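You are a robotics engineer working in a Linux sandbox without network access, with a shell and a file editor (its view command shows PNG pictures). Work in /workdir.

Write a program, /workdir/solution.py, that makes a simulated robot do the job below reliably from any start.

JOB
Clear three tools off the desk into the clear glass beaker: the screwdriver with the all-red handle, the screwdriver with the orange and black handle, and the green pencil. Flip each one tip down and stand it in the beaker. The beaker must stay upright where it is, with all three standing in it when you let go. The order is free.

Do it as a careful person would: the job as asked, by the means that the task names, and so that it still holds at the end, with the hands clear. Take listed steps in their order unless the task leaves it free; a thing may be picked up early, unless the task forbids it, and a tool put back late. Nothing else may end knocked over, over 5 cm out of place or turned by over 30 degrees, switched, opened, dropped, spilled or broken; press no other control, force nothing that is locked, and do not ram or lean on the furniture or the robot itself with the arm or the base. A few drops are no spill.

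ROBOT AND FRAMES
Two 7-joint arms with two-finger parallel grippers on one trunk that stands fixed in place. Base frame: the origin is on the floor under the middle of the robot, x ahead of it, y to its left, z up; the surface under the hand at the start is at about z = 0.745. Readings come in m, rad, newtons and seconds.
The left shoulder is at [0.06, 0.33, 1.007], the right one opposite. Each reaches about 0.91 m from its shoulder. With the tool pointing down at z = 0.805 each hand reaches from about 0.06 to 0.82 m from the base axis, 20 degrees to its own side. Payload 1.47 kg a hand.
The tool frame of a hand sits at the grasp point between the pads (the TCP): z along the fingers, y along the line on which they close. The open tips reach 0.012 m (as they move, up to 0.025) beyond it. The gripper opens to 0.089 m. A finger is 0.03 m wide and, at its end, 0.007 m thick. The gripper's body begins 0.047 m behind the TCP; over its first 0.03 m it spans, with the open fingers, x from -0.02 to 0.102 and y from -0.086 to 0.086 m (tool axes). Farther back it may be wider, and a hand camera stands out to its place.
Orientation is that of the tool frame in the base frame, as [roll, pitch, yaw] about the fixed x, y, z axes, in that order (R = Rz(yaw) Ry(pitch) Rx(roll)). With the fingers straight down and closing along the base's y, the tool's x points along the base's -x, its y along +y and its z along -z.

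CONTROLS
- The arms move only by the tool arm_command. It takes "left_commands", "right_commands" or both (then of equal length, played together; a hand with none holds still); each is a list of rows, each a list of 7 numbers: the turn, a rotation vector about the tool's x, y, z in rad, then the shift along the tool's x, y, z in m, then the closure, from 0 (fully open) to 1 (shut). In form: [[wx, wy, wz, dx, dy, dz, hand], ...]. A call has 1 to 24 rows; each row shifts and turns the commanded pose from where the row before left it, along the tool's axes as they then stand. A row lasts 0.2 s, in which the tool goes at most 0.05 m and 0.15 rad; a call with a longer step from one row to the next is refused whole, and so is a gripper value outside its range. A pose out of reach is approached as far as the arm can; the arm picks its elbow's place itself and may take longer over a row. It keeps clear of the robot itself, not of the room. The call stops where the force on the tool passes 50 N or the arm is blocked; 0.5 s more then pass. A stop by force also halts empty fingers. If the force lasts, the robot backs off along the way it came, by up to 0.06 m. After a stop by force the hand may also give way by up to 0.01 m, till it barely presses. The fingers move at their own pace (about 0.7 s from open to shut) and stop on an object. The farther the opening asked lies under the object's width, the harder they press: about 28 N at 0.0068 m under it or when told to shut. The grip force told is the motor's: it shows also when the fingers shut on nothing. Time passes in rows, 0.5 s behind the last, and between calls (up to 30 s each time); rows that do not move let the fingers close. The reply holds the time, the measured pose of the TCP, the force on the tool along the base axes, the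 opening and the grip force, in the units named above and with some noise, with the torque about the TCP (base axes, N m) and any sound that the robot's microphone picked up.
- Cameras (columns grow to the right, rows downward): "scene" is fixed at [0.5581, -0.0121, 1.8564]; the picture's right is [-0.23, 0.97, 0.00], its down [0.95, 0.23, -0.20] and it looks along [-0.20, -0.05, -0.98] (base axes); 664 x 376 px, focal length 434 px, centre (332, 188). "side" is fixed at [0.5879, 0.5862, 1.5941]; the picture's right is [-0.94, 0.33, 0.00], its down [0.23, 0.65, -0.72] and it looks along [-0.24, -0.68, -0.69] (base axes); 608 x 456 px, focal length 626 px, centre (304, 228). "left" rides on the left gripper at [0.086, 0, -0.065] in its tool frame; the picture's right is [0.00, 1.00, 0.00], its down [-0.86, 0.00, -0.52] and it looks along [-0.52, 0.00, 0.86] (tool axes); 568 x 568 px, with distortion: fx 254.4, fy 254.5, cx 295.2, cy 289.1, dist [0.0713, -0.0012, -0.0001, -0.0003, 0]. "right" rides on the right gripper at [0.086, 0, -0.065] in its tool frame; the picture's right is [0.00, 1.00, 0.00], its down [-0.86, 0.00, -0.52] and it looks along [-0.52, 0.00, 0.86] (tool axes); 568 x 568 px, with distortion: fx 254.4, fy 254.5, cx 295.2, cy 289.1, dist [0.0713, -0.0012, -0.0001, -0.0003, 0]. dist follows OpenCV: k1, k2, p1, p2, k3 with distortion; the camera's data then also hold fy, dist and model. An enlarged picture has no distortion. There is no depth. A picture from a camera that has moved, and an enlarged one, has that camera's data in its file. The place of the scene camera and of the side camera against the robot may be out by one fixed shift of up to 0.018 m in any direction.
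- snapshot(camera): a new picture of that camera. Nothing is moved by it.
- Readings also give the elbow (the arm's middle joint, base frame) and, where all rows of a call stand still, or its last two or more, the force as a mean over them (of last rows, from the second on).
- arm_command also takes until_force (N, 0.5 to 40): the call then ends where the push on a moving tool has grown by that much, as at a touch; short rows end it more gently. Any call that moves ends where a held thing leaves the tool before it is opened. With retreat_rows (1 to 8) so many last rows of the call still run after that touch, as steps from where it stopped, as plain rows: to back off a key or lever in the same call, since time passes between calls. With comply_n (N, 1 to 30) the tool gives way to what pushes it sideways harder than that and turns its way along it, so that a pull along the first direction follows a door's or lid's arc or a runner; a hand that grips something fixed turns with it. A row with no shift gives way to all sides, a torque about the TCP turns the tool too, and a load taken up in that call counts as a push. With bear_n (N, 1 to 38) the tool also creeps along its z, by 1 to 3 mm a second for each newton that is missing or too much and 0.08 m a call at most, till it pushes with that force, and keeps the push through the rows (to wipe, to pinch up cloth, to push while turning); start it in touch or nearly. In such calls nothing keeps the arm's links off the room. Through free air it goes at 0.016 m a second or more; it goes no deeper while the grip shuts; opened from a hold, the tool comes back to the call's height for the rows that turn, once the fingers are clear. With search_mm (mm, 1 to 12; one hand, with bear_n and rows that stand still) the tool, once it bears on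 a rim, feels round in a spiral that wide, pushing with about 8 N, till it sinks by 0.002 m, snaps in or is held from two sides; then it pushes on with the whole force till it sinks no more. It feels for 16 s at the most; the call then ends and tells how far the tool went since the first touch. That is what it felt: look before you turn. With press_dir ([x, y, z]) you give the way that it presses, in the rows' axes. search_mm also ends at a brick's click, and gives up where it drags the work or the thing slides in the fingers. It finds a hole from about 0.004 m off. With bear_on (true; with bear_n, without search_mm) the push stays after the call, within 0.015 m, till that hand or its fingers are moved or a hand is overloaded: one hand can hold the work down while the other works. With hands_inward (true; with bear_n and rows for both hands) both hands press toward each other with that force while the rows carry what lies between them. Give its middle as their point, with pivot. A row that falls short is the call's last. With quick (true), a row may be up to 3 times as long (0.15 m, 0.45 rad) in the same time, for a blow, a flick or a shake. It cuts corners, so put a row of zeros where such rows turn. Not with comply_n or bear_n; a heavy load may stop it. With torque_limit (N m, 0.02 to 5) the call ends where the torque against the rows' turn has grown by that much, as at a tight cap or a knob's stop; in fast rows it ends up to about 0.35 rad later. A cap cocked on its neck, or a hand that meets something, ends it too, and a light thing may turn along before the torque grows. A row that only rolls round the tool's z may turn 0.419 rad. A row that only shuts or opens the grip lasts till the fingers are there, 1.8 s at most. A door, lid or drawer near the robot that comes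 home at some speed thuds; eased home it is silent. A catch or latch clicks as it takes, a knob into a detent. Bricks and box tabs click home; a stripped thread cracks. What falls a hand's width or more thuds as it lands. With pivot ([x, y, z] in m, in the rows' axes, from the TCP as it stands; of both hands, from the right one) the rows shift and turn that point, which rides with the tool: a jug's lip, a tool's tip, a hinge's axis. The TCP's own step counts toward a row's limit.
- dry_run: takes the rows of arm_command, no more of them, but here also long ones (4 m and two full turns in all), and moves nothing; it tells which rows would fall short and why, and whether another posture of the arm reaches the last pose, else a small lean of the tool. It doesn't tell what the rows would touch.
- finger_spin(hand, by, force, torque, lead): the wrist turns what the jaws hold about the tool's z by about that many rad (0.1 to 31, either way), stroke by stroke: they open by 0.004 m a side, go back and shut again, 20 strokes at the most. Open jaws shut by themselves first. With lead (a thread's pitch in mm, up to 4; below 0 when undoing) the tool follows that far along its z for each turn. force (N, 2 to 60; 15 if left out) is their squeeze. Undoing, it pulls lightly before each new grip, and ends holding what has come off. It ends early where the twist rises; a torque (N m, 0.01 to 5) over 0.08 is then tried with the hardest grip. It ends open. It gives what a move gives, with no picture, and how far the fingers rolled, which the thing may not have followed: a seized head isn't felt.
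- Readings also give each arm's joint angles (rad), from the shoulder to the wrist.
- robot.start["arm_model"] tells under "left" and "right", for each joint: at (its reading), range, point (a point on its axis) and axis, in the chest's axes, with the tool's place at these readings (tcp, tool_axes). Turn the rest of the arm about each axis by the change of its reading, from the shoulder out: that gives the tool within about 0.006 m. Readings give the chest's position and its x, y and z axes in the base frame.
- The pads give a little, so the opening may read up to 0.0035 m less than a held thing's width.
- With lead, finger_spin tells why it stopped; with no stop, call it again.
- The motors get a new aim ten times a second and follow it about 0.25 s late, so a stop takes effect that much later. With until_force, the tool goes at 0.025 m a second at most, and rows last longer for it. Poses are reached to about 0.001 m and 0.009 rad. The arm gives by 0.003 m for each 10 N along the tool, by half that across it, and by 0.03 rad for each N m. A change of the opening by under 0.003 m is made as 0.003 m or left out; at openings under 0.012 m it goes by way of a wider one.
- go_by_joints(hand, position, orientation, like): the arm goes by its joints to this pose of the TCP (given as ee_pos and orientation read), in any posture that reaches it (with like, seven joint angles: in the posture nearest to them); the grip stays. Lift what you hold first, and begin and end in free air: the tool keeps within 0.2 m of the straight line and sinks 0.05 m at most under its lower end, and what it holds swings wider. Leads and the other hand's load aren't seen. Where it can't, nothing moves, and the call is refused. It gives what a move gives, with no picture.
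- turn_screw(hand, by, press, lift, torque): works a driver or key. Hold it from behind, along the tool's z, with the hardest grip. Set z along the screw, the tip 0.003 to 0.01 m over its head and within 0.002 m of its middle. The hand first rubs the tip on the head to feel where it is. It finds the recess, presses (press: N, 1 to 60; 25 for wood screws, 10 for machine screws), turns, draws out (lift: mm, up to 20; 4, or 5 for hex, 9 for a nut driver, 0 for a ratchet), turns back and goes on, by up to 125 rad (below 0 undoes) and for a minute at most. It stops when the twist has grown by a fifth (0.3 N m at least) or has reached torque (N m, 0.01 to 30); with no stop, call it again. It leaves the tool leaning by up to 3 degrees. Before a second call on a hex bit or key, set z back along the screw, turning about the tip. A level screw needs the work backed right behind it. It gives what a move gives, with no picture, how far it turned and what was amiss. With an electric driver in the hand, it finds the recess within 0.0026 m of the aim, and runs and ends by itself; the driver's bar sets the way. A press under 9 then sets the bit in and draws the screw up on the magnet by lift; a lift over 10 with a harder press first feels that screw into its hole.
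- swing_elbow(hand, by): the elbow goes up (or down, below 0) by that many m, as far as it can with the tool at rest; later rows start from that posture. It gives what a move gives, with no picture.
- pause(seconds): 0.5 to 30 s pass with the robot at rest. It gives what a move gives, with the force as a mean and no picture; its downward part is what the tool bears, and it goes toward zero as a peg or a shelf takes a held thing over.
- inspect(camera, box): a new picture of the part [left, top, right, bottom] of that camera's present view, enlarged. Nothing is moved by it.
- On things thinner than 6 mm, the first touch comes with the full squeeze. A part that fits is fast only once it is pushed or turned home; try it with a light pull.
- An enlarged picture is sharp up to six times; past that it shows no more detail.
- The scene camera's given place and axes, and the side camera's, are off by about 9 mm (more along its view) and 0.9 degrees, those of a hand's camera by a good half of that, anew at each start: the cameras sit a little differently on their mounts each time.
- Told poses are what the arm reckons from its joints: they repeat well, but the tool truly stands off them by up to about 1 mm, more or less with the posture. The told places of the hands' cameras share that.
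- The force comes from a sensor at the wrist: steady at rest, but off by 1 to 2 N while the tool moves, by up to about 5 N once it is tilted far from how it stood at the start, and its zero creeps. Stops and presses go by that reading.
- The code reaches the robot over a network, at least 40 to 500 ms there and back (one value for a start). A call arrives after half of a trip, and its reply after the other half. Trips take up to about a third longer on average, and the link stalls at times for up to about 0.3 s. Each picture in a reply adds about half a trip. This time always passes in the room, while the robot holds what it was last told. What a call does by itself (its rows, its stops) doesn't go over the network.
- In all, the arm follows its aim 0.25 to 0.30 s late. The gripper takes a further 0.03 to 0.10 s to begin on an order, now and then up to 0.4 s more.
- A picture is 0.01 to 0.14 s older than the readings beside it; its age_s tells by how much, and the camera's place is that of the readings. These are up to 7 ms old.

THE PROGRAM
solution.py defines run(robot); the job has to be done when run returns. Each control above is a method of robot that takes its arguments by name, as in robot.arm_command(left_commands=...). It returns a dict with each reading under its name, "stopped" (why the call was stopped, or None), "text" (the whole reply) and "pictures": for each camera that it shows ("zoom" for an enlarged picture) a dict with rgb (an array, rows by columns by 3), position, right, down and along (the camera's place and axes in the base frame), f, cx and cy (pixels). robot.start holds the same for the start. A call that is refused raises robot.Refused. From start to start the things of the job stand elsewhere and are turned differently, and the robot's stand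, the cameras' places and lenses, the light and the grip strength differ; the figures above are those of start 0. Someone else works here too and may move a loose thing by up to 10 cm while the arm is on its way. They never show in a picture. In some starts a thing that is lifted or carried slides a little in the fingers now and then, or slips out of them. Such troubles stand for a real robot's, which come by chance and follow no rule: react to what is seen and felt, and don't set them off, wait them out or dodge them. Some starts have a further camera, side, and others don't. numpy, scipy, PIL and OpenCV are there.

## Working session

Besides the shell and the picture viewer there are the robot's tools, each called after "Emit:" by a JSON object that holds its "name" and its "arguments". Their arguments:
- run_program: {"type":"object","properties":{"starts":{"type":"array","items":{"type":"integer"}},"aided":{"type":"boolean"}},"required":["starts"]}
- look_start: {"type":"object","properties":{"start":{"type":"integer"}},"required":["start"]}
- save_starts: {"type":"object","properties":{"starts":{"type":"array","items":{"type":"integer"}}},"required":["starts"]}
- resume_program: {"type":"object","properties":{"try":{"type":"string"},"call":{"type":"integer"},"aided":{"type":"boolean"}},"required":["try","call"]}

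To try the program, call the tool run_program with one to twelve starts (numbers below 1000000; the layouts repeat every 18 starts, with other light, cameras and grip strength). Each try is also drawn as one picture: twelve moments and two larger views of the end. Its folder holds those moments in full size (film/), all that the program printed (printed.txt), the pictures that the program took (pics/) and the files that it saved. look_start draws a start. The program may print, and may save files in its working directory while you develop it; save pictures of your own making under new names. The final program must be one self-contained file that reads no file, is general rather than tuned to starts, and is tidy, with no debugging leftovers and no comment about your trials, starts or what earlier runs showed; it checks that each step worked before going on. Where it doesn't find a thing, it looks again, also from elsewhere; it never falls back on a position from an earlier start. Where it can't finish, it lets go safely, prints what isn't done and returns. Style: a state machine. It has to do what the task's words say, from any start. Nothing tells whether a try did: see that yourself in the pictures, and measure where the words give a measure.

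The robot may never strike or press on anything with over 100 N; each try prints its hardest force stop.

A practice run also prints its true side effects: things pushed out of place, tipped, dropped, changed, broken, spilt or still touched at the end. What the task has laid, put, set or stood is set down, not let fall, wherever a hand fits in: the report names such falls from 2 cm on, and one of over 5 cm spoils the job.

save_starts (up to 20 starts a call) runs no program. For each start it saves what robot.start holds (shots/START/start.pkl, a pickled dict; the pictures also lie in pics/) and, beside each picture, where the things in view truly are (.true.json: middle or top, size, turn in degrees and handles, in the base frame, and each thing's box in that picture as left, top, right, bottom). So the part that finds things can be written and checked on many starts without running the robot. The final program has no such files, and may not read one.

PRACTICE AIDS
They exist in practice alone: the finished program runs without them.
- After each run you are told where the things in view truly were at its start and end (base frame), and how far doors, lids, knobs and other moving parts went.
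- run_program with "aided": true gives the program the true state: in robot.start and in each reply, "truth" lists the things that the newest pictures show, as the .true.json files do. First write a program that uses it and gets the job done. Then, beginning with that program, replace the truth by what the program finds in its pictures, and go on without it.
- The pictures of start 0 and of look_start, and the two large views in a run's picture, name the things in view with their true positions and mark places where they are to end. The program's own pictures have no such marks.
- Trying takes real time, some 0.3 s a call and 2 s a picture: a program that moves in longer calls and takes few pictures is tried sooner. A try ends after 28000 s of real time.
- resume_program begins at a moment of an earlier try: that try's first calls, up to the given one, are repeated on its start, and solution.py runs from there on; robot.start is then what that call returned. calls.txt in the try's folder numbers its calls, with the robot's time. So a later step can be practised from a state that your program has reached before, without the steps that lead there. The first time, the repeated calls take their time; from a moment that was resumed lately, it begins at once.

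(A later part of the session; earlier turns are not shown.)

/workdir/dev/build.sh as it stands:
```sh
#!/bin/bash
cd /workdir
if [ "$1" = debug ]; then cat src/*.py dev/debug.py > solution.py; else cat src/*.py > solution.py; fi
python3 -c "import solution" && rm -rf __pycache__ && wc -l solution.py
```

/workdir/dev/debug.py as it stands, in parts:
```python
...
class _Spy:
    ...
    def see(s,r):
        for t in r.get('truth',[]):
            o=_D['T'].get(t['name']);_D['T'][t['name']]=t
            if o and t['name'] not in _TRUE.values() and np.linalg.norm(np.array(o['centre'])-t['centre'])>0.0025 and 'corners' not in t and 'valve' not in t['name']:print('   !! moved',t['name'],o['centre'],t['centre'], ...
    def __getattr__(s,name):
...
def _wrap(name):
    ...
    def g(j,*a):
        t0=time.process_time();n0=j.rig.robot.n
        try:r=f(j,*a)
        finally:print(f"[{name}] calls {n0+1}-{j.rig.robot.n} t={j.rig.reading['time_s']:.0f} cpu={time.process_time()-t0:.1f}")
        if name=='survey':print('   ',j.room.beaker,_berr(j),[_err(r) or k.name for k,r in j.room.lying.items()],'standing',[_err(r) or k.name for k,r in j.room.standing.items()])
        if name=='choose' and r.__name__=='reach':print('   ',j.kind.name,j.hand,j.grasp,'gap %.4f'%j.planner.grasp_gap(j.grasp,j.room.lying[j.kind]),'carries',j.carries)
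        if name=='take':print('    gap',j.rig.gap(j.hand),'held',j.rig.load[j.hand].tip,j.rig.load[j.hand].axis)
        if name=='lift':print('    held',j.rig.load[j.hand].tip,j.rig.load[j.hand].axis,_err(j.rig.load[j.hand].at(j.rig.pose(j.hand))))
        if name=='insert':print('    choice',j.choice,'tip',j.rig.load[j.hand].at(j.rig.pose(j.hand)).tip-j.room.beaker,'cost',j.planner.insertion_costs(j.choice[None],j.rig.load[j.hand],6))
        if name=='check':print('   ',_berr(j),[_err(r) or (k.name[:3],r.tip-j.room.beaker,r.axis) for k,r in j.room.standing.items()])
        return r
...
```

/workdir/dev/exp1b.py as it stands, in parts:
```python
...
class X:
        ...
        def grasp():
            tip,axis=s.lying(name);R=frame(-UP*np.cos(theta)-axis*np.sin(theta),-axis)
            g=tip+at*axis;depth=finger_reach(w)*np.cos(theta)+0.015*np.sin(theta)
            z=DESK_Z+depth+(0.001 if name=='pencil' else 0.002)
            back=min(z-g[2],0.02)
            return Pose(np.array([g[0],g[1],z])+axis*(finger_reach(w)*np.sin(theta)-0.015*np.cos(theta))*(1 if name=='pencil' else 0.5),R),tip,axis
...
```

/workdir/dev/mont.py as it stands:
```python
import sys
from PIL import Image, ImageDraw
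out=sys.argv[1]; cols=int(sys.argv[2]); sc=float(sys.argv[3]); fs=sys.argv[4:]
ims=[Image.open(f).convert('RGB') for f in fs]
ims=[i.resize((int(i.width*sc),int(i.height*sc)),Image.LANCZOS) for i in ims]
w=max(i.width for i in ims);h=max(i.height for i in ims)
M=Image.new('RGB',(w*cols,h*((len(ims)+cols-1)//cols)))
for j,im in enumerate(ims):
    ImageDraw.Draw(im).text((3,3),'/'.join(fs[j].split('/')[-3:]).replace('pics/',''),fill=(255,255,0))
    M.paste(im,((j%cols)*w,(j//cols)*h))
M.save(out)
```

```bash
cd /workdir && cat runs/008_start0/printed.txt | head -60 && ls runs/008_start0/pics | grep png | head -30 && sed -n 15,30p runs/008_start0/calls.txt | cut -c1-200
```

```text
   !! moved power valve [0.584, -0.533, 0.831] [0.586, -0.463, 0.831] 180
   !! moved power valve [0.586, -0.463, 0.831] [0.584, -0.533, 0.831] 180
   !! moved power valve [0.584, -0.533, 0.831] [0.586, -0.463, 0.831] 180
[survey] calls 1-14 t=24 cpu=16.3
    [ 0.395  -0.1924  0.755 ] beaker err [0.  1.6] ['gre err [-0.1  1.7 -1.7] lean 89 az -44 (true tilt 0 foot 0.745)', 'ora err [ 1.3  1.4 -2.9] lean 86 az 44 (true tilt 0 foot 0.745)', 'red err [-4.1  0.6  0.9] lean 90 az -167 (true tilt 90 foot 0.74)'] standing []
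[choose] calls 15-14 t=24 cpu=0.4
    green pencil right Grasp(tilt=np.float64(0.0), roll=np.float64(0.0), place=np.float64(0.09000000000000001), opening=0.031, camera=1) gap 0.0447 carries inf
    again gre err [ 0.   0.3 -0.5] lean 90 az -44 (true tilt 0 foot 0.745) q 0.99 d 0.0030
[reach] calls 15-17 t=44 cpu=0.2
    again gre err [-0.6  0.2 -0.6] lean 90 az -45 (true tilt 0 foot 0.745) q 0.99 d 0.0009
    again None None
[take] calls 18-22 t=52 cpu=0.3
take: the green pencil has been moved
[recover] calls 23-23 t=58 cpu=0.1
   !! moved power valve [0.586, -0.463, 0.831] [0.584, -0.533, 0.831] 180
   !! moved power valve [0.584, -0.533, 0.831] [0.586, -0.463, 0.831] 180
   !! moved power valve [0.586, -0.463, 0.831] [0.584, -0.533, 0.831] 180
   !! moved power valve [0.584, -0.533, 0.831] [0.586, -0.463, 0.831] 180
[survey] calls 24-38 t=84 cpu=10.3
    [ 0.395  -0.1924  0.755 ] beaker err [0.  1.6] ['gre err [ 0.1  0.9 -1.9] lean 89 az -46 (true tilt 54 foot 0.743)', 'ora err [ 1.5  0.9 -2.6] lean 86 az 44 (true tilt 0 foot 0.745)', 'red err [-5.3 -0.2  0.1] lean 90 az -167 (true tilt 90 foot 0.74)'] standing []
[choose] calls 39-38 t=84 cpu=0.6
    green pencil right Grasp(tilt=np.float64(0.0), roll=np.float64(0.0), place=np.float64(0.09000000000000001), opening=0.031, camera=1) gap 0.0447 carries inf
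    again gre err [-0.7  0.4 -0.4] lean 90 az -45 (true tilt 54 foot 0.743) q 0.98 d 0.0031
[reach] calls 39-41 t=98 cpu=0.2
    again gre err [-0.6  0.2 -0.7] lean 91 az -46 (true tilt 54 foot 0.743) q 0.98 d 0.0013
    again gre err [-0.4 -0.1 -1. ] lean 90 az -45 (true tilt 54 foot 0.743) q 0.82 d 0.0010
[take] calls 42-48 t=110 cpu=0.3
    gap 0.0076 held [0.0901 0.     0.0219] [-1.     -0.      0.0039]
[lift] calls 49-51 t=116 cpu=0.2
    held [0.0902 0.0016 0.0211] [-1.     -0.0044  0.008 ] gre err [-0.2  0.7 -0.6] lean 91 az -46 (true tilt 47 foot 0.987)
[carry] calls 52-51 t=116 cpu=0.0
   call 55 stopped: stopped in row 8 (right hand): the force on the tool changed by as much as was asked; the  [-0.5, 0.2, 0.4] 0.0076
    again gre err [ 0.4 -0.5 -0.4] lean 90 az -75 (true tilt 54 foot 0.743) q 0.99 d 0.0009
[set_aside] calls 52-59 t=134 cpu=0.8
[choose] calls 60-59 t=134 cpu=1.4
    green pencil right Grasp(tilt=np.float64(0.3490658503988659), roll=np.float64(0.0), place=np.float64(0.14), opening=0.031, camera=1) gap 0.0451 carries 0
    again gre err [-0.2 -0.2 -0.6] lean 90 az -75 (true tilt 54 foot 0.743) q 1.00 d 0.0008
[reach] calls 60-61 t=138 cpu=0.2
    again gre err [-0.7  0.5 -1.3] lean 90 az -75 (true tilt 54 foot 0.743) q 0.99 d 0.0013
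    again gre err [-0.7  0.8 -1. ] lean 90 az -75 (true tilt 54 foot 0.743) q 0.90 d 0.0006
[take] calls 62-68 t=150 cpu=0.3
    gap 0.0076 held [ 0.1303 -0.      0.0748] [-0.9392  0.     -0.3434]
[lift] calls 69-71 t=156 cpu=0.2
    held [0.1293 0.0004 0.077 ] [-0.935   0.005  -0.3545] gre err [ 0.   1.4 -2.6] lean 89 az -75 (true tilt 50 foot 0.985)
[carry] calls 72-73 t=161 cpu=0.8
    watch False [0.1294 0.0003 0.0772] [-0.9318 -0.0014 -0.3629] gre err [ 0.3 -0.6 -2.6] lean 22 az -1 (true tilt 81 foot 0.988) beaker err [0.  1.6] marks [0.   0.62] [0.0, 0.0]
    watch True [ 0.1289 -0.0001  0.075 ] [-0.9387 -0.     -0.3448] gre err [-0.1 -1.1 -2. ] lean 24 az -1 (true tilt 81 foot 0.989) beaker err [ 0.1 -0.3] marks [0.88 0.61] [0.93, 0.0]
[aim] calls 74-79 t=170 cpu=1.4
    watch True [ 0.13   -0.0005  0.0748] [-0.9386  0.0019 -0.3449] gre err [-1.  -0.4 -1.9] lean 21 az -6 (true tilt 78 foot 0.89) beaker err [ 0.2 -0.4] marks [0.75 0.68] [0.91, 0.0]
    watch True [ 0.1304 -0.0006  0.0753] [-0.9376  0.002  -0.3476] gre err [-0.8 -0.1 -2.1] lean 21 az -4 (true tilt 78 foot 0.87) beaker err [ 0.4 -0.5] marks [0.67 0.68] [0.89, 0.0]
    watch True [ 0.1289 -0.0003  0.0773] [-0.9328 -0.0002 -0.3605] gre err [-0.1 -0.6 -2.6] lean 21 az -3 (true tilt 77 foot 0.819) beaker err [0.9 0.4] marks [0.35 0.77] [0.74, 0.76]
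   call 89 stopped: stopped in row 14 (right hand): the force on the tool changed by as much as was asked; the [0.1, 0.1, -0.6] 0.0076
[insert] calls 80-89 t=183 cpu=1.6
    choice [-0.035   0.0156  0.0076  1.4878  0.0055] tip [-0.0147  0.0078 -0.0043] cost [0.0738]
[release] calls 90-92 t=190 cpu=0.1
[check] calls 93-96 t=196 cpu=0.8
    beaker err [0.9 0.4] ['gre err [ 1.1  3.  -1.3] lean 27 az -13 (true tilt 67 foot 0.752)']
   !! moved power valve [0.586, -0.463, 0.831] [0.584, -0.533, 0.831] 180
   !! moved power valve [0.584, -0.533, 0.831] [0.586, -0.463, 0.831] 180
   !! moved power valve [0.586, -0.463, 0.831] [0.584, -0.533, 0.831] 180
000_left.png
000_right.png
000_scene.png
000_side.png
003_left.png
006_left.png
008_left.png
012_right.png
015_right.png
017_right.png
021_right.png
025_right.png
027_right.png
032_left.png
035_left.png
037_left.png
042_right.png
045_right.png
047_right.png
051_right.png
055_right.png
057_right.png
063_right.png
074_right.png
077_right.png
080_right.png
083_right.png
089_right.png
092_left.png
093_right.png
15 42.1 s arm_command
16 43.6 s go_by_joints
17 43.8 s snapshot
18 45.9 s arm_command
19 49.4 s arm_command
20 49.5 s snapshot
21 52.5 s arm_command
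22 52.6 s snapshot
23 57.9 s arm_command
24 60.7 s go_by_joints
25 62.3 s go_by_joints
26 62.4 s snapshot
27 66.1 s go_by_joints
28 66.2 s snapshot
29 70.0 s go_by_joints
30 70.2 s snapshot
```

```bash
cd /workdir && python3 dev/mont.py dev/m.png 2 1 runs/008_start0/pics/025_right.png runs/008_start0/pics/027_right.png runs/008_start0/pics/055_right.png runs/008_start0/pics/057_right.png && sed -n 18,22p runs/008_start0/calls.txt; ls runs/008_start0
```

```text
18 45.9 s arm_command
19 49.4 s arm_command
20 49.5 s snapshot
21 52.5 s arm_command
22 52.6 s snapshot
calls.txt
film
film.png
log.pkl
pics
printed.txt
solution.py
```

View /workdir/dev/m.png

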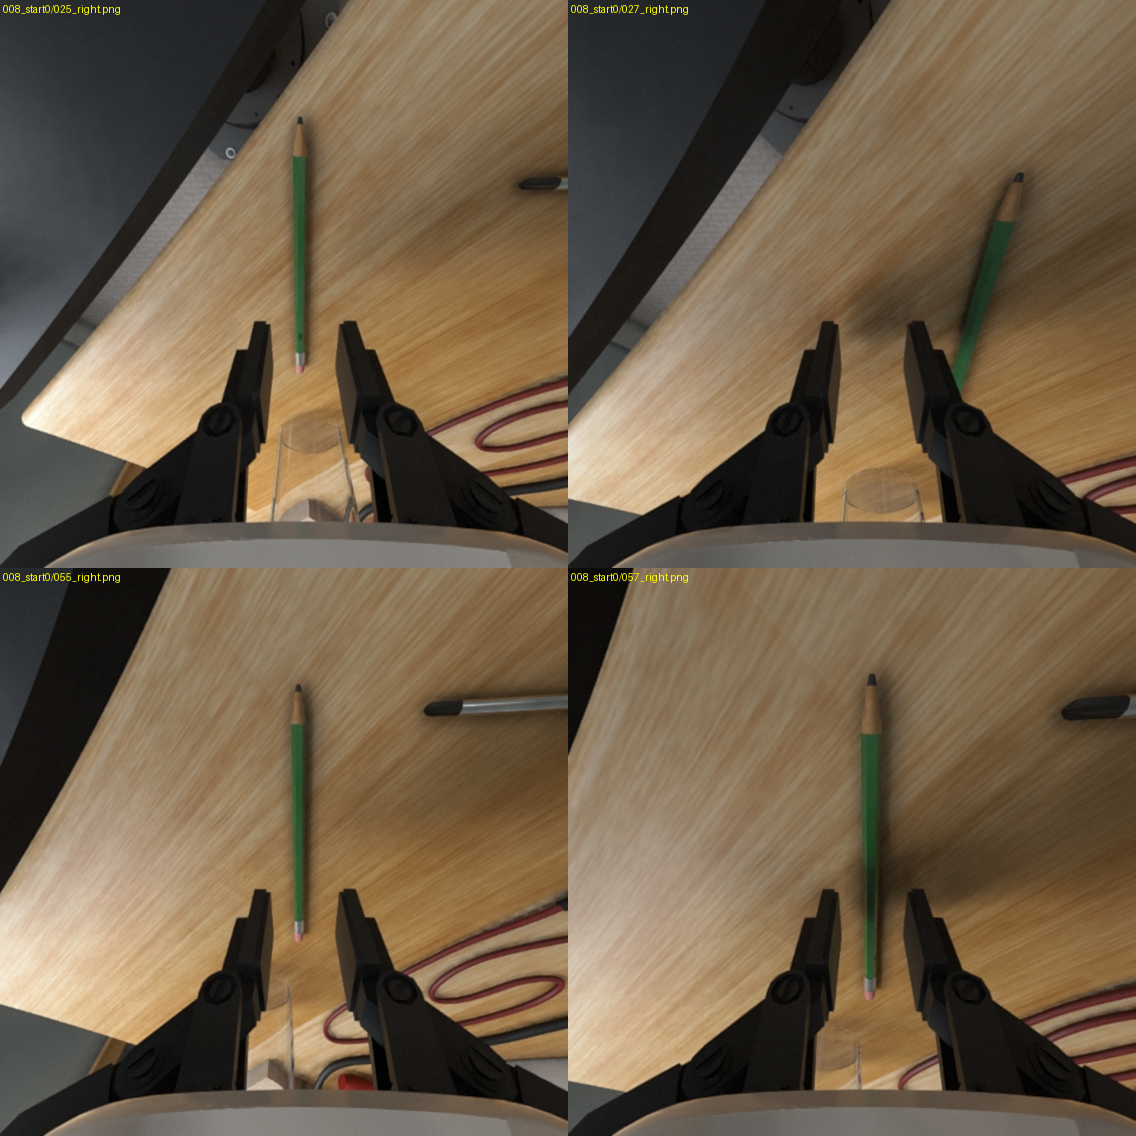

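```bash
cd /workdir && cat dev/t15.py && sed -n 60,140p runs/008_start0/printed.txt | grep -v valve | cut -c1-260; ls shots
```

```text
exec(open('dev/common.py').read())
class FakeRobot: pass
def fake(st):
    r=FakeRobot();r.start=pickle.load(open(f'shots/{st}/start.pkl','rb'));return r
def setq(rig,h,q,gap=None):
    rig.reading=dict(rig.reading);p=rig.arms[h].pose(q)
    rig.reading[h+'_joint angles']=q.tolist();rig.reading[h+'_ee_pos']=p.p.tolist();rig.reading[h+'_orientation']=Rotation.from_matrix(p.R).as_euler('xyz').tolist()
    if gap is not None:rig.reading[h+'_finger_gap']=gap
def parkq(pl,h):
    sg=side_of(h);return pl.posture(h,[Pose(np.array([0.27,sg*0.5,1.08]),frame(-UP,np.array([0,-sg,0.])))],hand_balls(FULL_GAP),NO_BALLS)[1]
warnings.simplefilter('ignore')
if __name__=='__main__':
  for st in [int(a) for a in sys.argv[1:]] or STARTS:
    pics,lens,T=cal_pics(st);rig=Rig(fake(st));room=Room();pl=Planner(rig,room)
    room.beaker=np.array(T['glass beaker']['centre'])*[1,1,0]+FLOOR_Z*UP
    for k in KINDS:room.lying[k]=fit_lying(true_rod(k,T[TRUE[k]]),pics)
    room.clutter.carve(pics,room.lying.values())
    print('START',st,room.beaker)
    for k in (PENCIL,ORANGE_DRIVER,RED_DRIVER):
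        for h in HANDS:setq(rig,h,parkq(pl,h),FULL_GAP)
        t0=time.time();rod=room.lying[k];G=pl.grasps(rod);t1=time.time();opts=[]
        for h in HANDS:
            nb=rig.body(other(h));c,g,q=pl.pick(h,rod,G,nb)
            if not np.isfinite(c):print('  ',k.name[:6],h,'no pick',len(G));continue
            held=rod.seen_from(g.pose(rod));c2,ch,q2=pl.insertion(h,held,q,nb)
            print('  ',k.name[:6],h,'pick %.2f'%c,np.degrees([g.tilt,g.roll]),g.place,g.opening,'gap %.3f'%pl.grasp_gap(g,rod),'ins %.2f'%c2,ch)
            opts.append((c+c2,h,g,q,held,ch,q2))
        c,h,g,q,held,ch,q2=min(opts,key=lambda o:o[0]);t2=time.time()
        r1=pl.route(h,q,False);setq(rig,h,q,k.width);rig.load[h]=held;del room.lying[k];r2=pl.route(h,q2,False);setq(rig,h,q2);t3=time.time()
        way=insertions(ch[None],held,room.beaker)[0];w=pl.lookout(other(h),way);t4=time.time();r3=pl.route(other(h),w,False);setq(rig,other(h),w)
        ch2=pl.adjusted(h,ch);t5=time.time()
        print('     ->',h,len(r1),len(r2),len(r3),'z hand',way.seated.R[:,2],'dq',np.abs(q2-q).max().round(2),'adj',ch2,'t',np.diff([t0,t1,t2,t3,t4,t5]).round(1))
        rig.load[h]=None;room.standing[k]=held.at(way.seated)
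    again ora err [ 1.1  1.8 -2.4] lean 86 az 44 (true tilt 0 foot 0.745) q 0.58 d 0.0021
[choose] calls 97-105 t=212 cpu=3.0
    orange and black screwdriver left Grasp(tilt=np.float64(0.3490658503988659), roll=np.float64(0.08726646259971647), place=np.float64(0.16), opening=0.057, camera=1) gap 0.0229 carries 0
    again ora err [ 2.2  1.6 -2.4] lean 87 az 44 (true tilt 0 foot 0.745) q 0.61 d 0.0018
[reach] calls 106-108 t=220 cpu=0.2
    again ora err [ 2.4  1.1 -2.7] lean 88 az 44 (true tilt 0 foot 0.745) q 0.50 d 0.0010
    again ora err [ 2.9  1.  -3.1] lean 88 az 45 (true tilt 0 foot 0.745) q 0.48 d 0.0011
[take] calls 109-115 t=233 cpu=0.3
    gap 0.034 held [0.1493 0.     0.0816] [-0.924  -0.     -0.3823]
[lift] calls 116-118 t=238 cpu=0.1
    held [0.1482 0.0032 0.0857] [-0.9157 -0.0239 -0.4012] ora err [ 3.1  0.9 -5. ] lean 86 az 44 (true tilt 2 foot 0.98)
[carry] calls 119-119 t=245 cpu=0.8
    watch True [0.1495 0.0027 0.0814] [-0.9268 -0.016  -0.3753] ora err [-3.4 -1.   2.9] lean 14 az 125 (true tilt 86 foot 0.979) beaker err [0.6 2.9] marks [0.74 0.53] [0.78, 0.0]
[aim] calls 120-123 t=251 cpu=1.5
    watch True [0.15   0.0019 0.0817] [-0.9234 -0.0097 -0.3838] ora err [-3.2 -0.8  3. ] lean 17 az 116 (true tilt 87 foot 0.881) beaker err [0.2 2.6] marks [0.67 0.53] [0.77, 0.0]
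    watch True [0.1493 0.0022 0.0818] [-0.9249 -0.0128 -0.3799] ora err [-4.  -0.5  3.1] lean 17 az 117 (true tilt 86 foot 0.861) beaker err [0.2 2.8] marks [0.59 0.56] [0.77, 0.0]
    watch True [0.1497 0.0023 0.0809] [-0.9268 -0.0135 -0.3752] ora err [-3.8 -0.5  3. ] lean 18 az 118 (true tilt 86 foot 0.808) beaker err [0.2 2.6] marks [0.5  0.57] [0.79, 0.07]
   call 133 stopped: stopped in row 11 (left hand): the force on the tool changed by as much as was asked; the  [-0.6, -1.3, -1.0] 0.034
[insert] calls 124-133 t=264 cpu=1.5
    choice [ 2.031   0.0183  0.0091 -1.234   0.013 ] tip [ 0.0004 -0.0229  0.0027] cost [0.0465]
[release] calls 134-136 t=270 cpu=0.1
[check] calls 137-140 t=275 cpu=1.0
    beaker err [0.2 2.6] ['gre err [-1.1  1.7  1. ] lean 28 az -8 (true tilt 67 foot 0.752)', 'ora err [-4.4  5.   0.9] lean 21 az 120 (true tilt 69 foot 0.748)']
    again red err [-2.8  0.6  1.2] lean 90 az -167 (true tilt 90 foot 0.74) q 0.90 d 0.0032
[choose] calls 141-150 t=292 cpu=4.3
    red screwdriver right Grasp(tilt=np.float64(0.3490658503988659), roll=np.float64(-0.24434609527920614), place=np.float64(0.14), opening=0.037, camera=1) gap 0.0074 carries 0
    again red err [-3.7 -0.2  0.3] lean 90 az -167 (true tilt 90 foot 0.74) q 0.91 d 0.0018
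[reach] calls 151-153 t=300 cpu=0.2
    again red err [-3.6 -0.2 -0.1] lean 90 az -167 (true tilt 90 foot 0.74) q 0.81 d 0.0011
    again red err [-2.3  0.  -1.6] lean 90 az -168 (true tilt 90 foot 0.74) q 0.67 d 0.0021
[take] calls 154-160 t=313 cpu=0.2
    gap 0.0213 held [0.1296 0.     0.0762] [-0.9424 -0.     -0.3345]
[lift] calls 161-163 t=319 cpu=0.2
    held [0.1126 0.0031 0.1056] [-0.8559 -0.017  -0.5169] red err [-3.9 -0.5 -1.7] lean 80 az -171 (true tilt 77 foot 0.941)
[carry] calls 164-166 t=324 cpu=0.7
    watch True [0.1121 0.003  0.1065] [-0.8338 -0.0216 -0.5516] red err [-1.  -1.2  2.5] lean 20 az -139 (true tilt 20 foot 0.98) beaker err [ 0.4 -0.2] marks [0.72 0.54] [0.76, 0.0]
[aim] calls 167-171 t=332 cpu=1.2
    watch True [0.1152 0.0036 0.1074] [-0.8332 -0.0209 -0.5526] red err [-0.5 -0.5 -0.4] lean 19 az -144 (true tilt 18 foot 0.882) beaker err [-0.  -0.2] marks [0.8  0.48] [0.74, 0.07]
0
1
10
11
12
13
14
15
16
17
2
3
4
5
6
7
8
9
```

```bash
cd /workdir && python3 - <<'E'
s=open('dev/debug.py').read()
s=s.replace("and 'valve' not in t['name']:print","and 'valve' not in t['name']:print")
s=s.replace("print('   ',j.kind.name,j.hand,j.grasp,'gap","print('   ',j.kind.name[:3],j.hand,np.degrees([j.grasp.tilt,j.grasp.roll]),round(j.grasp.place,3),round(j.grasp.opening,3),j.grasp.camera,'gap")
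open('dev/debug.py','w').write(s)
E
grep -n valve dev/debug.py | cut -c1-80; dev/build.sh debug
```

```text
14:            if o and t['name'] not in _TRUE.values() and np.linalg.norm(np.ar
1795 solution.py
```

Emit:
{"name": "run_program", "arguments": {"starts": [21,22,24,26], "aided": true}}

```text
start 21: the program did not end by itself; ended at 287 s after 133 calls; force stops 0; side effects: none; picture: runs/009_start21/film.png
truly, at the start (base frame, m): insulated screwdriver middle [0.728, -0.185, 0.755], turned 103.0 degrees; glass beaker middle [0.472, -0.15, 0.8], turned -142.0 degrees; cross screwdriver middle [0.327, 0.283, 0.76], turned -20.0 degrees; pencil middle [0.355, -0.178, 0.749], turned -64.0 degrees; speaker plug middle [0.528, 0.13, 0.752], turned -177.0 degrees; dummy load middle [0.608, 0.21, 0.781], turned -90.0 degrees; rectifier retainer middle [0.623, -0.338, 0.857], turned to -0.0 degrees (shut 0.0, open 14.0); speaker lead middle [0.574, -0.015, 0.748]; fuse cap middle [0.594, -0.45, 0.896], turned -91.0 degrees; rectifier valve middle [0.637, -0.347, 0.833], turned -91.0 degrees
truly, at the end (base frame, m): insulated screwdriver middle [0.728, -0.185, 0.755], turned 103.0 degrees; glass beaker middle [0.472, -0.15, 0.8], turned -142.0 degrees; cross screwdriver middle [0.327, 0.283, 0.76], turned -20.0 degrees; pencil middle [0.486, -0.144, 0.83], turned 180.0 degrees; speaker lead middle [0.574, -0.015, 0.748]; speaker plug middle [0.528, 0.13, 0.752], turned -177.0 degrees; amplifier cord middle [0.661, -0.028, 0.768]; spare preamp valve middle [0.585, 0.545, 0.798], turned -90.0 degrees; rectifier valve middle [0.637, -0.347, 0.833], turned -91.0 degrees; spare rectifier valve middle [0.58, 0.66, 0.815],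 turned -90.0 degrees
truly, parts that move: rectifier retainer turns from 0 (shut) to 14 (open) degrees: -0 at the start, -0 to -0 on the way, -0 at the end; amplifier standby switch turns from -18 (shut) to 18 (open) degrees: 18 at the start, 18 to 18 on the way, 18 at the end; amplifier power switch turns from -18 (shut) to 18 (open) degrees: -18 at the start, -18 to -18 on the way, -18 at the end; right power valve retainer turns from 0 (shut) to 14 (open) degrees: -0 at the start, -0 to -0 on the way, -0 at the end; bench outlet switch turns from -12 (shut) to 12 (open) degrees: -12 at the start, -12 to -12 on the way, -12 at the end; left power valve retainer turns from 0 (shut) to 14 (open) degrees: -0 at the start, -0 to -0 on the way, -0 at the end; reverb knob turns from -140 (shut) to 140 (open) degrees: -50 at the start, -50 to -50 on the way, -50 at the end
3 (right hand): the force on the tool changed by as much as was asked; the [-0.1, 0.6, 0.4] 0.0077
[insert] calls 35-44 t=90 cpu=1.6
    choice [-0.0141  0.0162  0.0075  1.2999 -0.0085] tip [-0.0157  0.0081 -0.0021] cost [0.0279]
[release] calls 45-47 t=96 cpu=0.1
[check] calls 48-51 t=100 cpu=0.7
    beaker err [-0.4 -1.2] ['gre err [2.9 0.8 2.9] lean 22 az -0 (true tilt 62 foot 0.753)']
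[survey] calls 52-65 t=127 cpu=10.6
    [ 0.4716 -0.1485  0.755 ] beaker err [-0.4  1.5] ['ora err [-1.5 -0.8 -3.9] lean 87 az 159 (true tilt 0 foot 0.745)', 'red err [-4.2  0.8  0. ] lean 91 az -167 (true tilt 90 foot 0.74)'] standing ['gre err [-0.   0.8 -0.6] lean 28 az -1 (true tilt 62 foot 0.753)']
[choose] calls 66-65 t=127 cpu=2.0
    ora left [-15.   0.] 0.155 0.057 1 gap 0.0494 carries inf
    again ora err [-2.8  1.5 -2.6] lean 87 az 161 (true tilt 0 foot 0.745) q 0.83 d 0.0043
[reach] calls 66-69 t=147 cpu=0.2
    again None None
[take] calls 70-72 t=153 cpu=0.1
take: the orange and black screwdriver has been moved
[recover] calls 73-73 t=157 cpu=0.1
[survey] calls 74-87 t=180 cpu=8.8
    [ 0.4717 -0.1487  0.755 ] beaker err [-0.3  1.3] ['ora err [-1.6 -0.7 -3.9] lean 88 az 160 (true tilt 0 foot 0.745)', 'red err [-4.4  0.6  0.2] lean 90 az -167 (true tilt 90 foot 0.74)'] standing ['gre err [-0.   0.6 -0.5] lean 28 az -1 (true tilt 62 foot 0.753)']
[choose] calls 88-87 t=180 cpu=1.8
    ora left [-15.   0.] 0.155 0.057 1 gap 0.0494 carries inf
    again ora err [-2.6  1.  -2.9] lean 87 az 160 (true tilt 0 foot 0.745) q 0.82 d 0.0023
[reach] calls 88-91 t=198 cpu=0.2
    again None None
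[take] calls 92-94 t=204 cpu=0.1
take: the orange and black screwdriver has been moved
[recover] calls 95-95 t=208 cpu=0.1
[survey] calls 96-109 t=232 cpu=9.3
    [ 0.4716 -0.1485  0.755 ] beaker err [-0.4  1.5] ['ora err [-1.5 -0.8 -3.9] lean 88 az 159 (true tilt 0 foot 0.745)', 'red err [-4.8  0.6  0. ] lean 90 az -167 (true tilt 90 foot 0.74)'] standing ['gre err [-0.1  0.7 -0.6] lean 27 az -1 (true tilt 62 foot 0.753)']
[choose] calls 110-109 t=232 cpu=1.8
    ora left [-15.   0.] 0.155 0.057 1 gap 0.0494 carries inf
    again ora err [-2.9  0.7 -2.3] lean 87 az 160 (true tilt 0 foot 0.745) q 0.88 d 0.0028
[reach] calls 110-113 t=250 cpu=0.2
    again ora err [-2.9  1.  -2.5] lean 88 az 158 (true tilt 0 foot 0.745) q 0.40 d 0.0043
    again None None
[take] calls 114-118 t=258 cpu=0.3
take: the orange and black screwdriver has been moved
[recover] calls 119-119 t=263 cpu=0.1

start 22: the program ran to its end; ended at 435 s after 214 calls; force stops 0; side effects: none; picture: runs/009_start22/film.png
truly, at the start (base frame, m): insulated screwdriver middle [0.678, -0.185, 0.755], turned 103.0 degrees; glass beaker middle [0.414, -0.23, 0.8], turned 135.0 degrees; cross screwdriver middle [0.393, 0.023, 0.76], turned -119.0 degrees; pencil middle [0.235, -0.147, 0.749], turned 48.0 degrees; fuse cap middle [0.544, -0.45, 0.896], turned -91.0 degrees; amplifier power switch middle [0.539, -0.507, 0.886], turned to -18.0 degrees (shut -18.0, open 18.0); amplifier standby switch middle [0.538, -0.534, 0.892], turned to 18.0 degrees (shut -18.0, open 18.0); power valve middle [0.586, -0.413, 0.831], turned -91.0 degrees; rectifier valve middle [0.587, -0.347, 0.833], turned -91.0 degrees; power valve middle [0.584, -0.483, 0.831], turned -91.0 degrees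; valve shield middle [0.582, -0.567, 0.836], turned -91.0 degrees; amplifier chassis middle [0.636, -0.581, 0.858], turned -91.0 degrees; speaker lead middle [0.524, -0.015, 0.748]; speaker plug middle [0.478, 0.13, 0.752], turned -177.0 degrees; pine block middle [0.651, -0.315, 0.815], turned -94.0 degrees; valve shield middle [0.581, -0.613, 0.836], turned -91.0 degrees
truly, at the end (base frame, m): insulated screwdriver middle [0.412, -0.246, 0.842], turned -85.0 degrees; glass beaker middle [0.414, -0.231, 0.8], turned 134.0 degrees; cross screwdriver middle [0.413, -0.216, 0.848], turned -63.0 degrees; pencil middle [0.429, -0.227, 0.83], turned 174.0 degrees; amplifier standby switch middle [0.538, -0.534, 0.892], turned to 18.0 degrees (shut -18.0, open 18.0); amplifier power switch middle [0.539, -0.507, 0.886], turned to -18.0 degrees (shut -18.0, open 18.0); fuse cap middle [0.544, -0.45, 0.896], turned -91.0 degrees; right power valve retainer middle [0.57, -0.474, 0.857], turned to -0.0 degrees (shut 0.0, open 14.0); spare preamp valve middle [0.535, 0.545, 0.798], turned -90.0 degrees; spare rectifier valve middle [0.53, 0.66, 0.815], turned -90.0 degrees; valve shield middle [0.582, -0.567, 0.836], turned -91.0 degrees; power valve middle [0.584, -0.483, 0.831], turned -91.0 degrees; valve shield middle [0.581, -0.613, 0.836], turned -91.0 degrees; valve rack middle [0.515, 0.6, 0.756], turned -90.0 degrees; power valve middle [0.586, -0.413, 0.831], turned -91.0 degrees; spare power valve middle [0.53, 0.72, 0.817], turned -90.0 degrees
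truly, parts that move: amplifier power switch turns from -18 (shut) to 18 (open) degrees: -18 at the start, -18 to -18 on the way, -18 at the end; amplifier standby switch turns from -18 (shut) to 18 (open) degrees: 18 at the start, 18 to 18 on the way, 18 at the end; bench outlet switch turns from -12 (shut) to 12 (open) degrees: -12 at the start, -12 to -12 on the way, -12 at the end; test button slides from 0 (shut) to 2 (open) mm: -0 at the start, -0 to -0 on the way, -0 at the end; rectifier retainer turns from 0 (shut) to 14 (open) degrees: -0 at the start, -0 to -0 on the way, -0 at the end; left power valve retainer turns from 0 (shut) to 14 (open) degrees: -0 at the start, -0 to -0 on the way, -0 at the end; right power valve retainer turns from 0 (shut) to 14 (open) degrees: -0 at the start, -0 to -0 on the way, -0 at the end; reverb knob turns from -140 (shut) to 140 (open) degrees: -50 at the start, -50 to -50 on the way, -50 at the end
lt 90 foot 0.98)
[carry] calls 163-162 t=329 cpu=0.0
   call 166 stopped: stopped in row 7 (right hand): the force on the tool changed by as much as was asked; the  [0.2, 0.0, 0.1] 0.0224
    again red err [-0.1  0.5 -0.9] lean 89 az 108 (true tilt 90 foot 0.74) q 0.83 d 0.0065
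[set_aside] calls 163-170 t=349 cpu=0.8
[choose] calls 171-170 t=349 cpu=1.2
    red right [30.  0.] 0.15 0.047 1 gap 0.0453 carries 0
    again red err [-0.3  3.7  0. ] lean 90 az 108 (true tilt 90 foot 0.74) q 0.86 d 0.0041
[reach] calls 171-172 t=356 cpu=0.1
    again red err [ 0.5  0.8 -1.6] lean 89 az 107 (true tilt 90 foot 0.74) q 0.81 d 0.0039
    again red err [ 0.2  0.8 -1.6] lean 90 az 107 (true tilt 90 foot 0.74) q 0.80 d 0.0007
[take] calls 173-179 t=370 cpu=0.2
    gap 0.023 held [0.1288 0.     0.1007] [-0.8635 -0.     -0.5044]
[lift] calls 180-182 t=375 cpu=0.2
    held [0.1285 0.0009 0.0989] [-0.878  -0.0097 -0.4786] red err [ 0.4  2.1 -2.8] lean 92 az 106 (true tilt 90 foot 0.979)
[carry] calls 183-187 t=386 cpu=0.7
    watch True [ 0.1245 -0.0013  0.1026] [-0.8478  0.0007 -0.5302] red err [ 0.5 -3.   3.8] lean 19 az -116 (true tilt 20 foot 0.982) beaker err [-0.3 -1. ] marks [0.6  0.75] [0.84, 0.0]
[aim] calls 188-192 t=396 cpu=1.3
    watch True [ 0.1244 -0.0009  0.1038] [-0.8403  0.0007 -0.5421] red err [-1.  -2.2  2.6] lean 18 az -118 (true tilt 19 foot 0.884) beaker err [-0.3 -0.9] marks [0.73 0.65] [0.84, 0.0]
    watch True [ 0.1241 -0.0014  0.1045] [-0.8376  0.0028 -0.5463] red err [-0.1 -2.   2.4] lean 18 az -119 (true tilt 18 foot 0.863) beaker err [-0.2 -1. ] marks [0.7  0.64] [0.83, 0.1]
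    watch True [ 0.124  -0.0013  0.1043] [-0.8368  0.0039 -0.5475] red err [-0.5 -2.4  3.4] lean 18 az -123 (true tilt 18 foot 0.812) beaker err [-0.3 -0.8] marks [0.46 0.58] [0.81, 0.14]
   call 202 stopped: stopped in row 11 (right hand): the force on the tool changed by as much as was asked; the [0.2, 1.1, -0.7] 0.0227
[insert] calls 193-202 t=410 cpu=1.5
    choice [-2.1544  0.018   0.013   2.3724  0.0132] tip [0.0205 0.0073 0.0023] cost [2.3269]
[release] calls 203-205 t=418 cpu=0.1
[check] calls 206-210 t=424 cpu=1.5
    beaker err [-0.3 -0.8] ['gre err [ 0.5 -1.6 -0.5] lean 28 az -6 (true tilt 62 foot 0.753)', 'ora err [-2.   6.7 -5.7] lean 20 az 115 (true tilt 85 foot 0.747)', 'red err [-6.4 -0.7  1.1] lean 20 az -119 (true tilt 23 foot 0.749)']
[choose] calls 211-210 t=424 cpu=0.0
[finish] calls 211-213 t=435 cpu=0.0
All three tools stand tip down in the beaker.

start 24: the program ran to its end; ended at 283 s after 154 calls; force stops 0; side effects: none; picture: runs/009_start24/film.png
truly, at the start (base frame, m): insulated screwdriver middle [0.678, -0.235, 0.755], turned 103.0 degrees; glass beaker middle [0.396, 0.131, 0.8], turned -20.0 degrees; cross screwdriver middle [0.279, -0.001, 0.76], turned 94.0 degrees; pencil middle [0.302, -0.233, 0.749], turned 163.0 degrees; speaker plug middle [0.478, 0.08, 0.752], turned -177.0 degrees; dummy load middle [0.558, 0.16, 0.781], turned -90.0 degrees; speaker lead middle [0.524, -0.065, 0.748]; fuse cap middle [0.544, -0.5, 0.896], turned -91.0 degrees; rectifier valve middle [0.587, -0.397, 0.833], turned -91.0 degrees; left power valve retainer middle [0.572, -0.454, 0.857], turned to -0.0 degrees (shut 0.0, open 14.0); amplifier cord middle [0.611, -0.078, 0.768]; note pad middle [0.738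, -0.028, 0.857], turned -121.0 degrees; amplifier plug middle [0.655, 0.272, 0.793], turned -90.0 degrees
truly, at the end (base frame, m): insulated screwdriver middle [0.389, 0.117, 0.843], turned -22.0 degrees; glass beaker middle [0.396, 0.131, 0.8], turned -20.0 degrees; cross screwdriver middle [0.386, 0.139, 0.849], turned -59.0 degrees; pencil middle [0.411, 0.134, 0.83], turned 172.0 degrees; fuse cap middle [0.544, -0.5, 0.896], turned -91.0 degrees; amplifier standby switch middle [0.538, -0.584, 0.892], turned to 18.0 degrees (shut -18.0, open 18.0); amplifier power switch middle [0.539, -0.557, 0.886], turned to -18.0 degrees (shut -18.0, open 18.0); right power valve retainer middle [0.57, -0.524, 0.857], turned to -0.0 degrees (shut 0.0, open 14.0); left power valve retainer middle [0.572, -0.454, 0.857], turned to -0.0 degrees (shut 0.0, open 14.0); power valve middle [0.584, -0.533, 0.831], turned -91.0 degrees; power valve middle [0.586, -0.463, 0.831], turned -91.0 degrees; valve shield middle [0.582, -0.617, 0.836], turned -91.0 degrees; valve rack middle [0.515, 0.55, 0.756], turned -90.0 degrees; rectifier valve middle [0.587, -0.397, 0.833], turned -91.0 degrees; valve shield middle [0.581, -0.663, 0.836], turned -91.0 degrees; amplifier chassis middle [0.636, -0.631, 0.858], turned -91.0 degrees
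truly, parts that move: left power valve retainer turns from 0 (shut) to 14 (open) degrees: -0 at the start, -0 to -0 on the way, -0 at the end; amplifier standby switch turns from -18 (shut) to 18 (open) degrees: 18 at the start, 18 to 18 on the way, 18 at the end; amplifier power switch turns from -18 (shut) to 18 (open) degrees: -18 at the start, -18 to -18 on the way, -18 at the end; right power valve retainer turns from 0 (shut) to 14 (open) degrees: -0 at the start, -0 to -0 on the way, -0 at the end; bench outlet switch turns from -12 (shut) to 12 (open) degrees: -12 at the start, -12 to -12 on the way, -12 at the end; reverb knob turns from -140 (shut) to 140 (open) degrees: -50 at the start, -50 to -50 on the way, -50 at the end; rectifier retainer turns from 0 (shut) to 14 (open) degrees: -0 at the start, -0 to -0 on the way, -0 at the end; test button slides from 0 (shut) to 2 (open) mm: -0 at the start, -0 to -0 on the way, -0 at the end
lease] calls 96-98 t=193 cpu=0.1
[check] calls 99-102 t=197 cpu=1.0
    beaker err [-0.2  0.7] ['gre err [-0.3 -1.  -0.1] lean 28 az -8 (true tilt 62 foot 0.753)', 'ora err [-1.6  3.7  0.5] lean 23 az 121 (true tilt 63 foot 0.751)']
    again red err [-1.9 -0.8 -0.7] lean 90 az -167 (true tilt 90 foot 0.74) q 0.93 d 0.0016
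[choose] calls 103-111 t=208 cpu=4.7
    red right [ 20. -14.] 0.14 0.037 1 gap 0.0104 carries 0
    again red err [-1.1 -0.7  0.1] lean 90 az -168 (true tilt 90 foot 0.74) q 0.93 d 0.0018
[reach] calls 112-115 t=217 cpu=0.2
    again red err [-1.6  0.1  0.1] lean 90 az -167 (true tilt 90 foot 0.74) q 0.85 d 0.0015
    again red err [-2.   0.3 -0.1] lean 90 az -168 (true tilt 90 foot 0.74) q 0.69 d 0.0009
[take] calls 116-122 t=229 cpu=0.2
    gap 0.022 held [ 0.1304 -0.      0.0755] [-0.9376  0.     -0.3476]
[lift] calls 123-125 t=235 cpu=0.2
    held [0.116  0.0036 0.0988] [-0.872 -0.021 -0.489] red err [-4.4  0.   1.6] lean 81 az -171 (true tilt 77 foot 0.943)
[carry] calls 126-130 t=244 cpu=0.7
    watch True [0.115  0.0026 0.1036] [-0.8507 -0.0188 -0.5253] red err [ 0.5 -0.2  3.2] lean 19 az -126 (true tilt 19 foot 0.979) beaker err [ 1.  -1.4] marks [0.54 0.56] [0.58, 0.0]
[aim] calls 131-134 t=250 cpu=1.2
    watch True [0.1152 0.0011 0.1086] [-0.8267 -0.0074 -0.5627] red err [ 0.9  0.3 -0.2] lean 18 az -126 (true tilt 18 foot 0.885) beaker err [ 0.5 -0.4] marks [0.53 0.57] [0.4, 0.39]
    watch True [0.1155 0.001  0.1088] [-0.8275 -0.0063 -0.5614] red err [ 1.   0.4 -0.4] lean 18 az -139 (true tilt 18 foot 0.866) beaker err [ 0.6 -0.5] marks [0.52 0.6 ] [0.45, 0.5]
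    watch True [0.1164 0.0012 0.1073] [-0.8314 -0.0074 -0.5557] red err [ 1.  -0.8  0.4] lean 18 az -140 (true tilt 18 foot 0.815) beaker err [ 1.2 -0.7] marks [0.51 0.49] [0.49, 0.62]
   call 144 stopped: stopped in row 13 (right hand): the force on the tool changed by as much as was asked; the [0.1, 0.0, 0.2] 0.0199
[insert] calls 135-144 t=262 cpu=1.2
    choice [-2.4768  0.0174  0.0129 -2.2216  0.0152] tip [ 0.0218  0.0013 -0.0002] cost [0.9066]
[release] calls 145-147 t=268 cpu=0.1
[check] calls 148-151 t=273 cpu=55.1
    beaker err [ 1.2 -0.7] ['gre err [-0.1 -1.2 -0.4] lean 28 az -7 (true tilt 62 foot 0.753)', 'ora err [0.1 2.9 3.4] lean 25 az 122 (true tilt 63 foot 0.751)', 'red err [-0.7 -0.8  1.4] lean 22 az -151 (true tilt 23 foot 0.749)']
[choose] calls 152-151 t=273 cpu=0.0
[finish] calls 152-154 t=282 cpu=0.0
All three tools stand tip down in the beaker.

start 26: the program ran to its end; ended at 364 s after 176 calls; force stops 0; side effects: none; picture: runs/009_start26/film.png
truly, at the start (base frame, m): insulated screwdriver middle [0.678, -0.185, 0.755], turned 103.0 degrees; glass beaker middle [0.247, -0.053, 0.8], turned 131.0 degrees; cross screwdriver middle [0.364, 0.293, 0.76], turned -163.0 degrees; pencil middle [0.327, -0.22, 0.749], turned 108.0 degrees; dummy load middle [0.558, 0.21, 0.781], turned -90.0 degrees; speaker plug middle [0.478, 0.13, 0.752], turned -177.0 degrees; amplifier plug middle [0.655, 0.322, 0.793], turned -90.0 degrees; speaker lead middle [0.524, -0.015, 0.748]; fuse cap middle [0.544, -0.45, 0.896], turned -91.0 degrees; note pad middle [0.738, 0.022, 0.857], turned -121.0 degrees; amplifier cord middle [0.611, -0.028, 0.768]; rectifier valve middle [0.587, -0.347, 0.833], turned -91.0 degrees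; bench outlet switch middle [0.659, 0.4, 0.784], turned to -12.0 degrees (shut -12.0, open 12.0); amplifier power switch middle [0.539, -0.507, 0.886], turned to -18.0 degrees (shut -18.0, open 18.0); power valve middle [0.586, -0.413, 0.831], turned -91.0 degrees
truly, at the end (base frame, m): insulated screwdriver middle [0.243, -0.069, 0.843], turned -19.0 degrees; glass beaker middle [0.247, -0.053, 0.8], turned 131.0 degrees; cross screwdriver middle [0.257, -0.039, 0.847], turned -98.0 degrees; pencil middle [0.263, -0.049, 0.831], turned 170.0 degrees; amplifier standby switch middle [0.538, -0.534, 0.892], turned to 18.0 degrees (shut -18.0, open 18.0); amplifier power switch middle [0.539, -0.507, 0.886], turned to -18.0 degrees (shut -18.0, open 18.0); fuse cap middle [0.544, -0.45, 0.896], turned -91.0 degrees; right power valve retainer middle [0.57, -0.474, 0.857], turned to -0.0 degrees (shut 0.0, open 14.0); spare preamp valve middle [0.535, 0.545, 0.798], turned -90.0 degrees; spare rectifier valve middle [0.53, 0.66, 0.815], turned -90.0 degrees; valve shield middle [0.582, -0.567, 0.836], turned -91.0 degrees; power valve middle [0.584, -0.483, 0.831], turned -91.0 degrees; valve shield middle [0.581, -0.613, 0.836], turned -91.0 degrees; power valve middle [0.586, -0.413, 0.831], turned -91.0 degrees; valve rack middle [0.515, 0.6, 0.756], turned -90.0 degrees; valve shield middle [0.58, -0.658, 0.836], turned -91.0 degrees
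truly, parts that move: bench outlet switch turns from -12 (shut) to 12 (open) degrees: -12 at the start, -12 to -12 on the way, -12 at the end; amplifier power switch turns from -18 (shut) to 18 (open) degrees: -18 at the start, -18 to -18 on the way, -18 at the end; amplifier standby switch turns from -18 (shut) to 18 (open) degrees: 18 at the start, 18 to 18 on the way, 18 at the end; reverb knob turns from -140 (shut) to 140 (open) degrees: -50 at the start, -50 to -50 on the way, -50 at the end; rectifier retainer turns from 0 (shut) to 14 (open) degrees: -0 at the start, -0 to -0 on the way, -0 at the end; left power valve retainer turns from 0 (shut) to 14 (open) degrees: -0 at the start, -0 to -0 on the way, -0 at the end; right power valve retainer turns from 0 (shut) to 14 (open) degrees: -0 at the start, -0 to -0 on the way, -0 at the end; test button slides from 0 (shut) to 2 (open) mm: -0 at the start, -0 to -0 on the way, -0 at the end
q 0.94 d 0.0013
[choose] calls 118-125 t=253 cpu=3.4
    red right [ 20. -14.] 0.14 0.037 1 gap 0.0106 carries 0
    again red err [-1.8 -0.8  0.3] lean 90 az -168 (true tilt 90 foot 0.74) q 0.95 d 0.0014
[reach] calls 126-128 t=260 cpu=0.2
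    again red err [-1.5 -0.1  0.2] lean 90 az -168 (true tilt 90 foot 0.74) q 0.86 d 0.0013
    again red err [-3.7 -0.2  0.5] lean 91 az -167 (true tilt 90 foot 0.74) q 0.71 d 0.0038
[take] calls 129-135 t=273 cpu=0.2
    gap 0.0216 held [0.1313 0.     0.073 ] [-0.9459 -0.     -0.3245]
[lift] calls 136-138 t=279 cpu=1.1
    held [0.1156 0.0039 0.1093] [-0.8314 -0.0249 -0.5552] red err [-1.3 -0.6  0.2] lean 77 az -171 (true tilt 77 foot 0.94)
[carry] calls 139-140 t=284 cpu=0.7
    watch True [0.1145 0.0046 0.1075] [-0.8414 -0.0319 -0.5394] red err [-1.2 -1.   2.8] lean 21 az -132 (true tilt 21 foot 0.982) beaker err [-2.7 -1.5] marks [0.55 0.63] [0.42, 0.0]
[aim] calls 141-144 t=292 cpu=51.9
    watch True [0.1158 0.0048 0.1092] [-0.8257 -0.0274 -0.5634] red err [ 1.  -0.6  0.5] lean 21 az -135 (true tilt 21 foot 0.882) beaker err [-1.1 -0.6] marks [0.79 0.53] [0.28, 0.49]
    watch True [0.1149 0.0045 0.1091] [-0.8251 -0.0276 -0.5642] red err [ 0.1 -1.5  2.4] lean 22 az -146 (true tilt 22 foot 0.865) beaker err [-0.5 -0.7] marks [0.81 0.56] [0.32, 0.5]
    watch True [0.1146 0.0045 0.1106] [-0.8201 -0.0283 -0.5715] red err [-0.2 -1.2  0.8] lean 21 az -146 (true tilt 22 foot 0.81) beaker err [ 0.5 -1.1] marks [0.52 0.56] [0.52, 0.41]
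   call 154 stopped: stopped in row 12 (right hand): the force on the tool changed by as much as was asked; the [-0.5, 0.3, 1.0] 0.0203
[insert] calls 145-154 t=307 cpu=1.3
    choice [-2.5858  0.0247  0.013  -1.9974  0.0117] tip [0.0281 0.0034 0.0013] cost [1.8394]
[release] calls 155-157 t=314 cpu=0.1
[check] calls 158-161 t=319 cpu=1.1
    beaker err [ 0.5 -1.1] ['gre err [-0.8  1.2 -0.9] lean 28 az -12 (true tilt 65 foot 0.752)', 'ora err [-2.  -0.   1.7] lean 23 az 74 (true tilt 98 foot 0.745)', 'red err [ 2.5 -1.1  1.9] lean 22 az -147 (true tilt 22 foot 0.75)']
[survey] calls 162-175 t=352 cpu=8.9
    [ 0.2478 -0.0531  0.755 ] beaker err [ 0.8 -0.1] [] standing ['gre err [-0.6  1.2 -2.5] lean 28 az -10 (true tilt 65 foot 0.752)', 'ora err [-2.5 -0.1  1.5] lean 24 az 74 (true tilt 98 foot 0.745)', 'red err [-1.8 -1.   4.8] lean 22 az -144 (true tilt 22 foot 0.75)']
[choose] calls 176-175 t=352 cpu=0.0
[finish] calls 176-176 t=364 cpu=0.0
All three tools stand tip down in the beaker.
```

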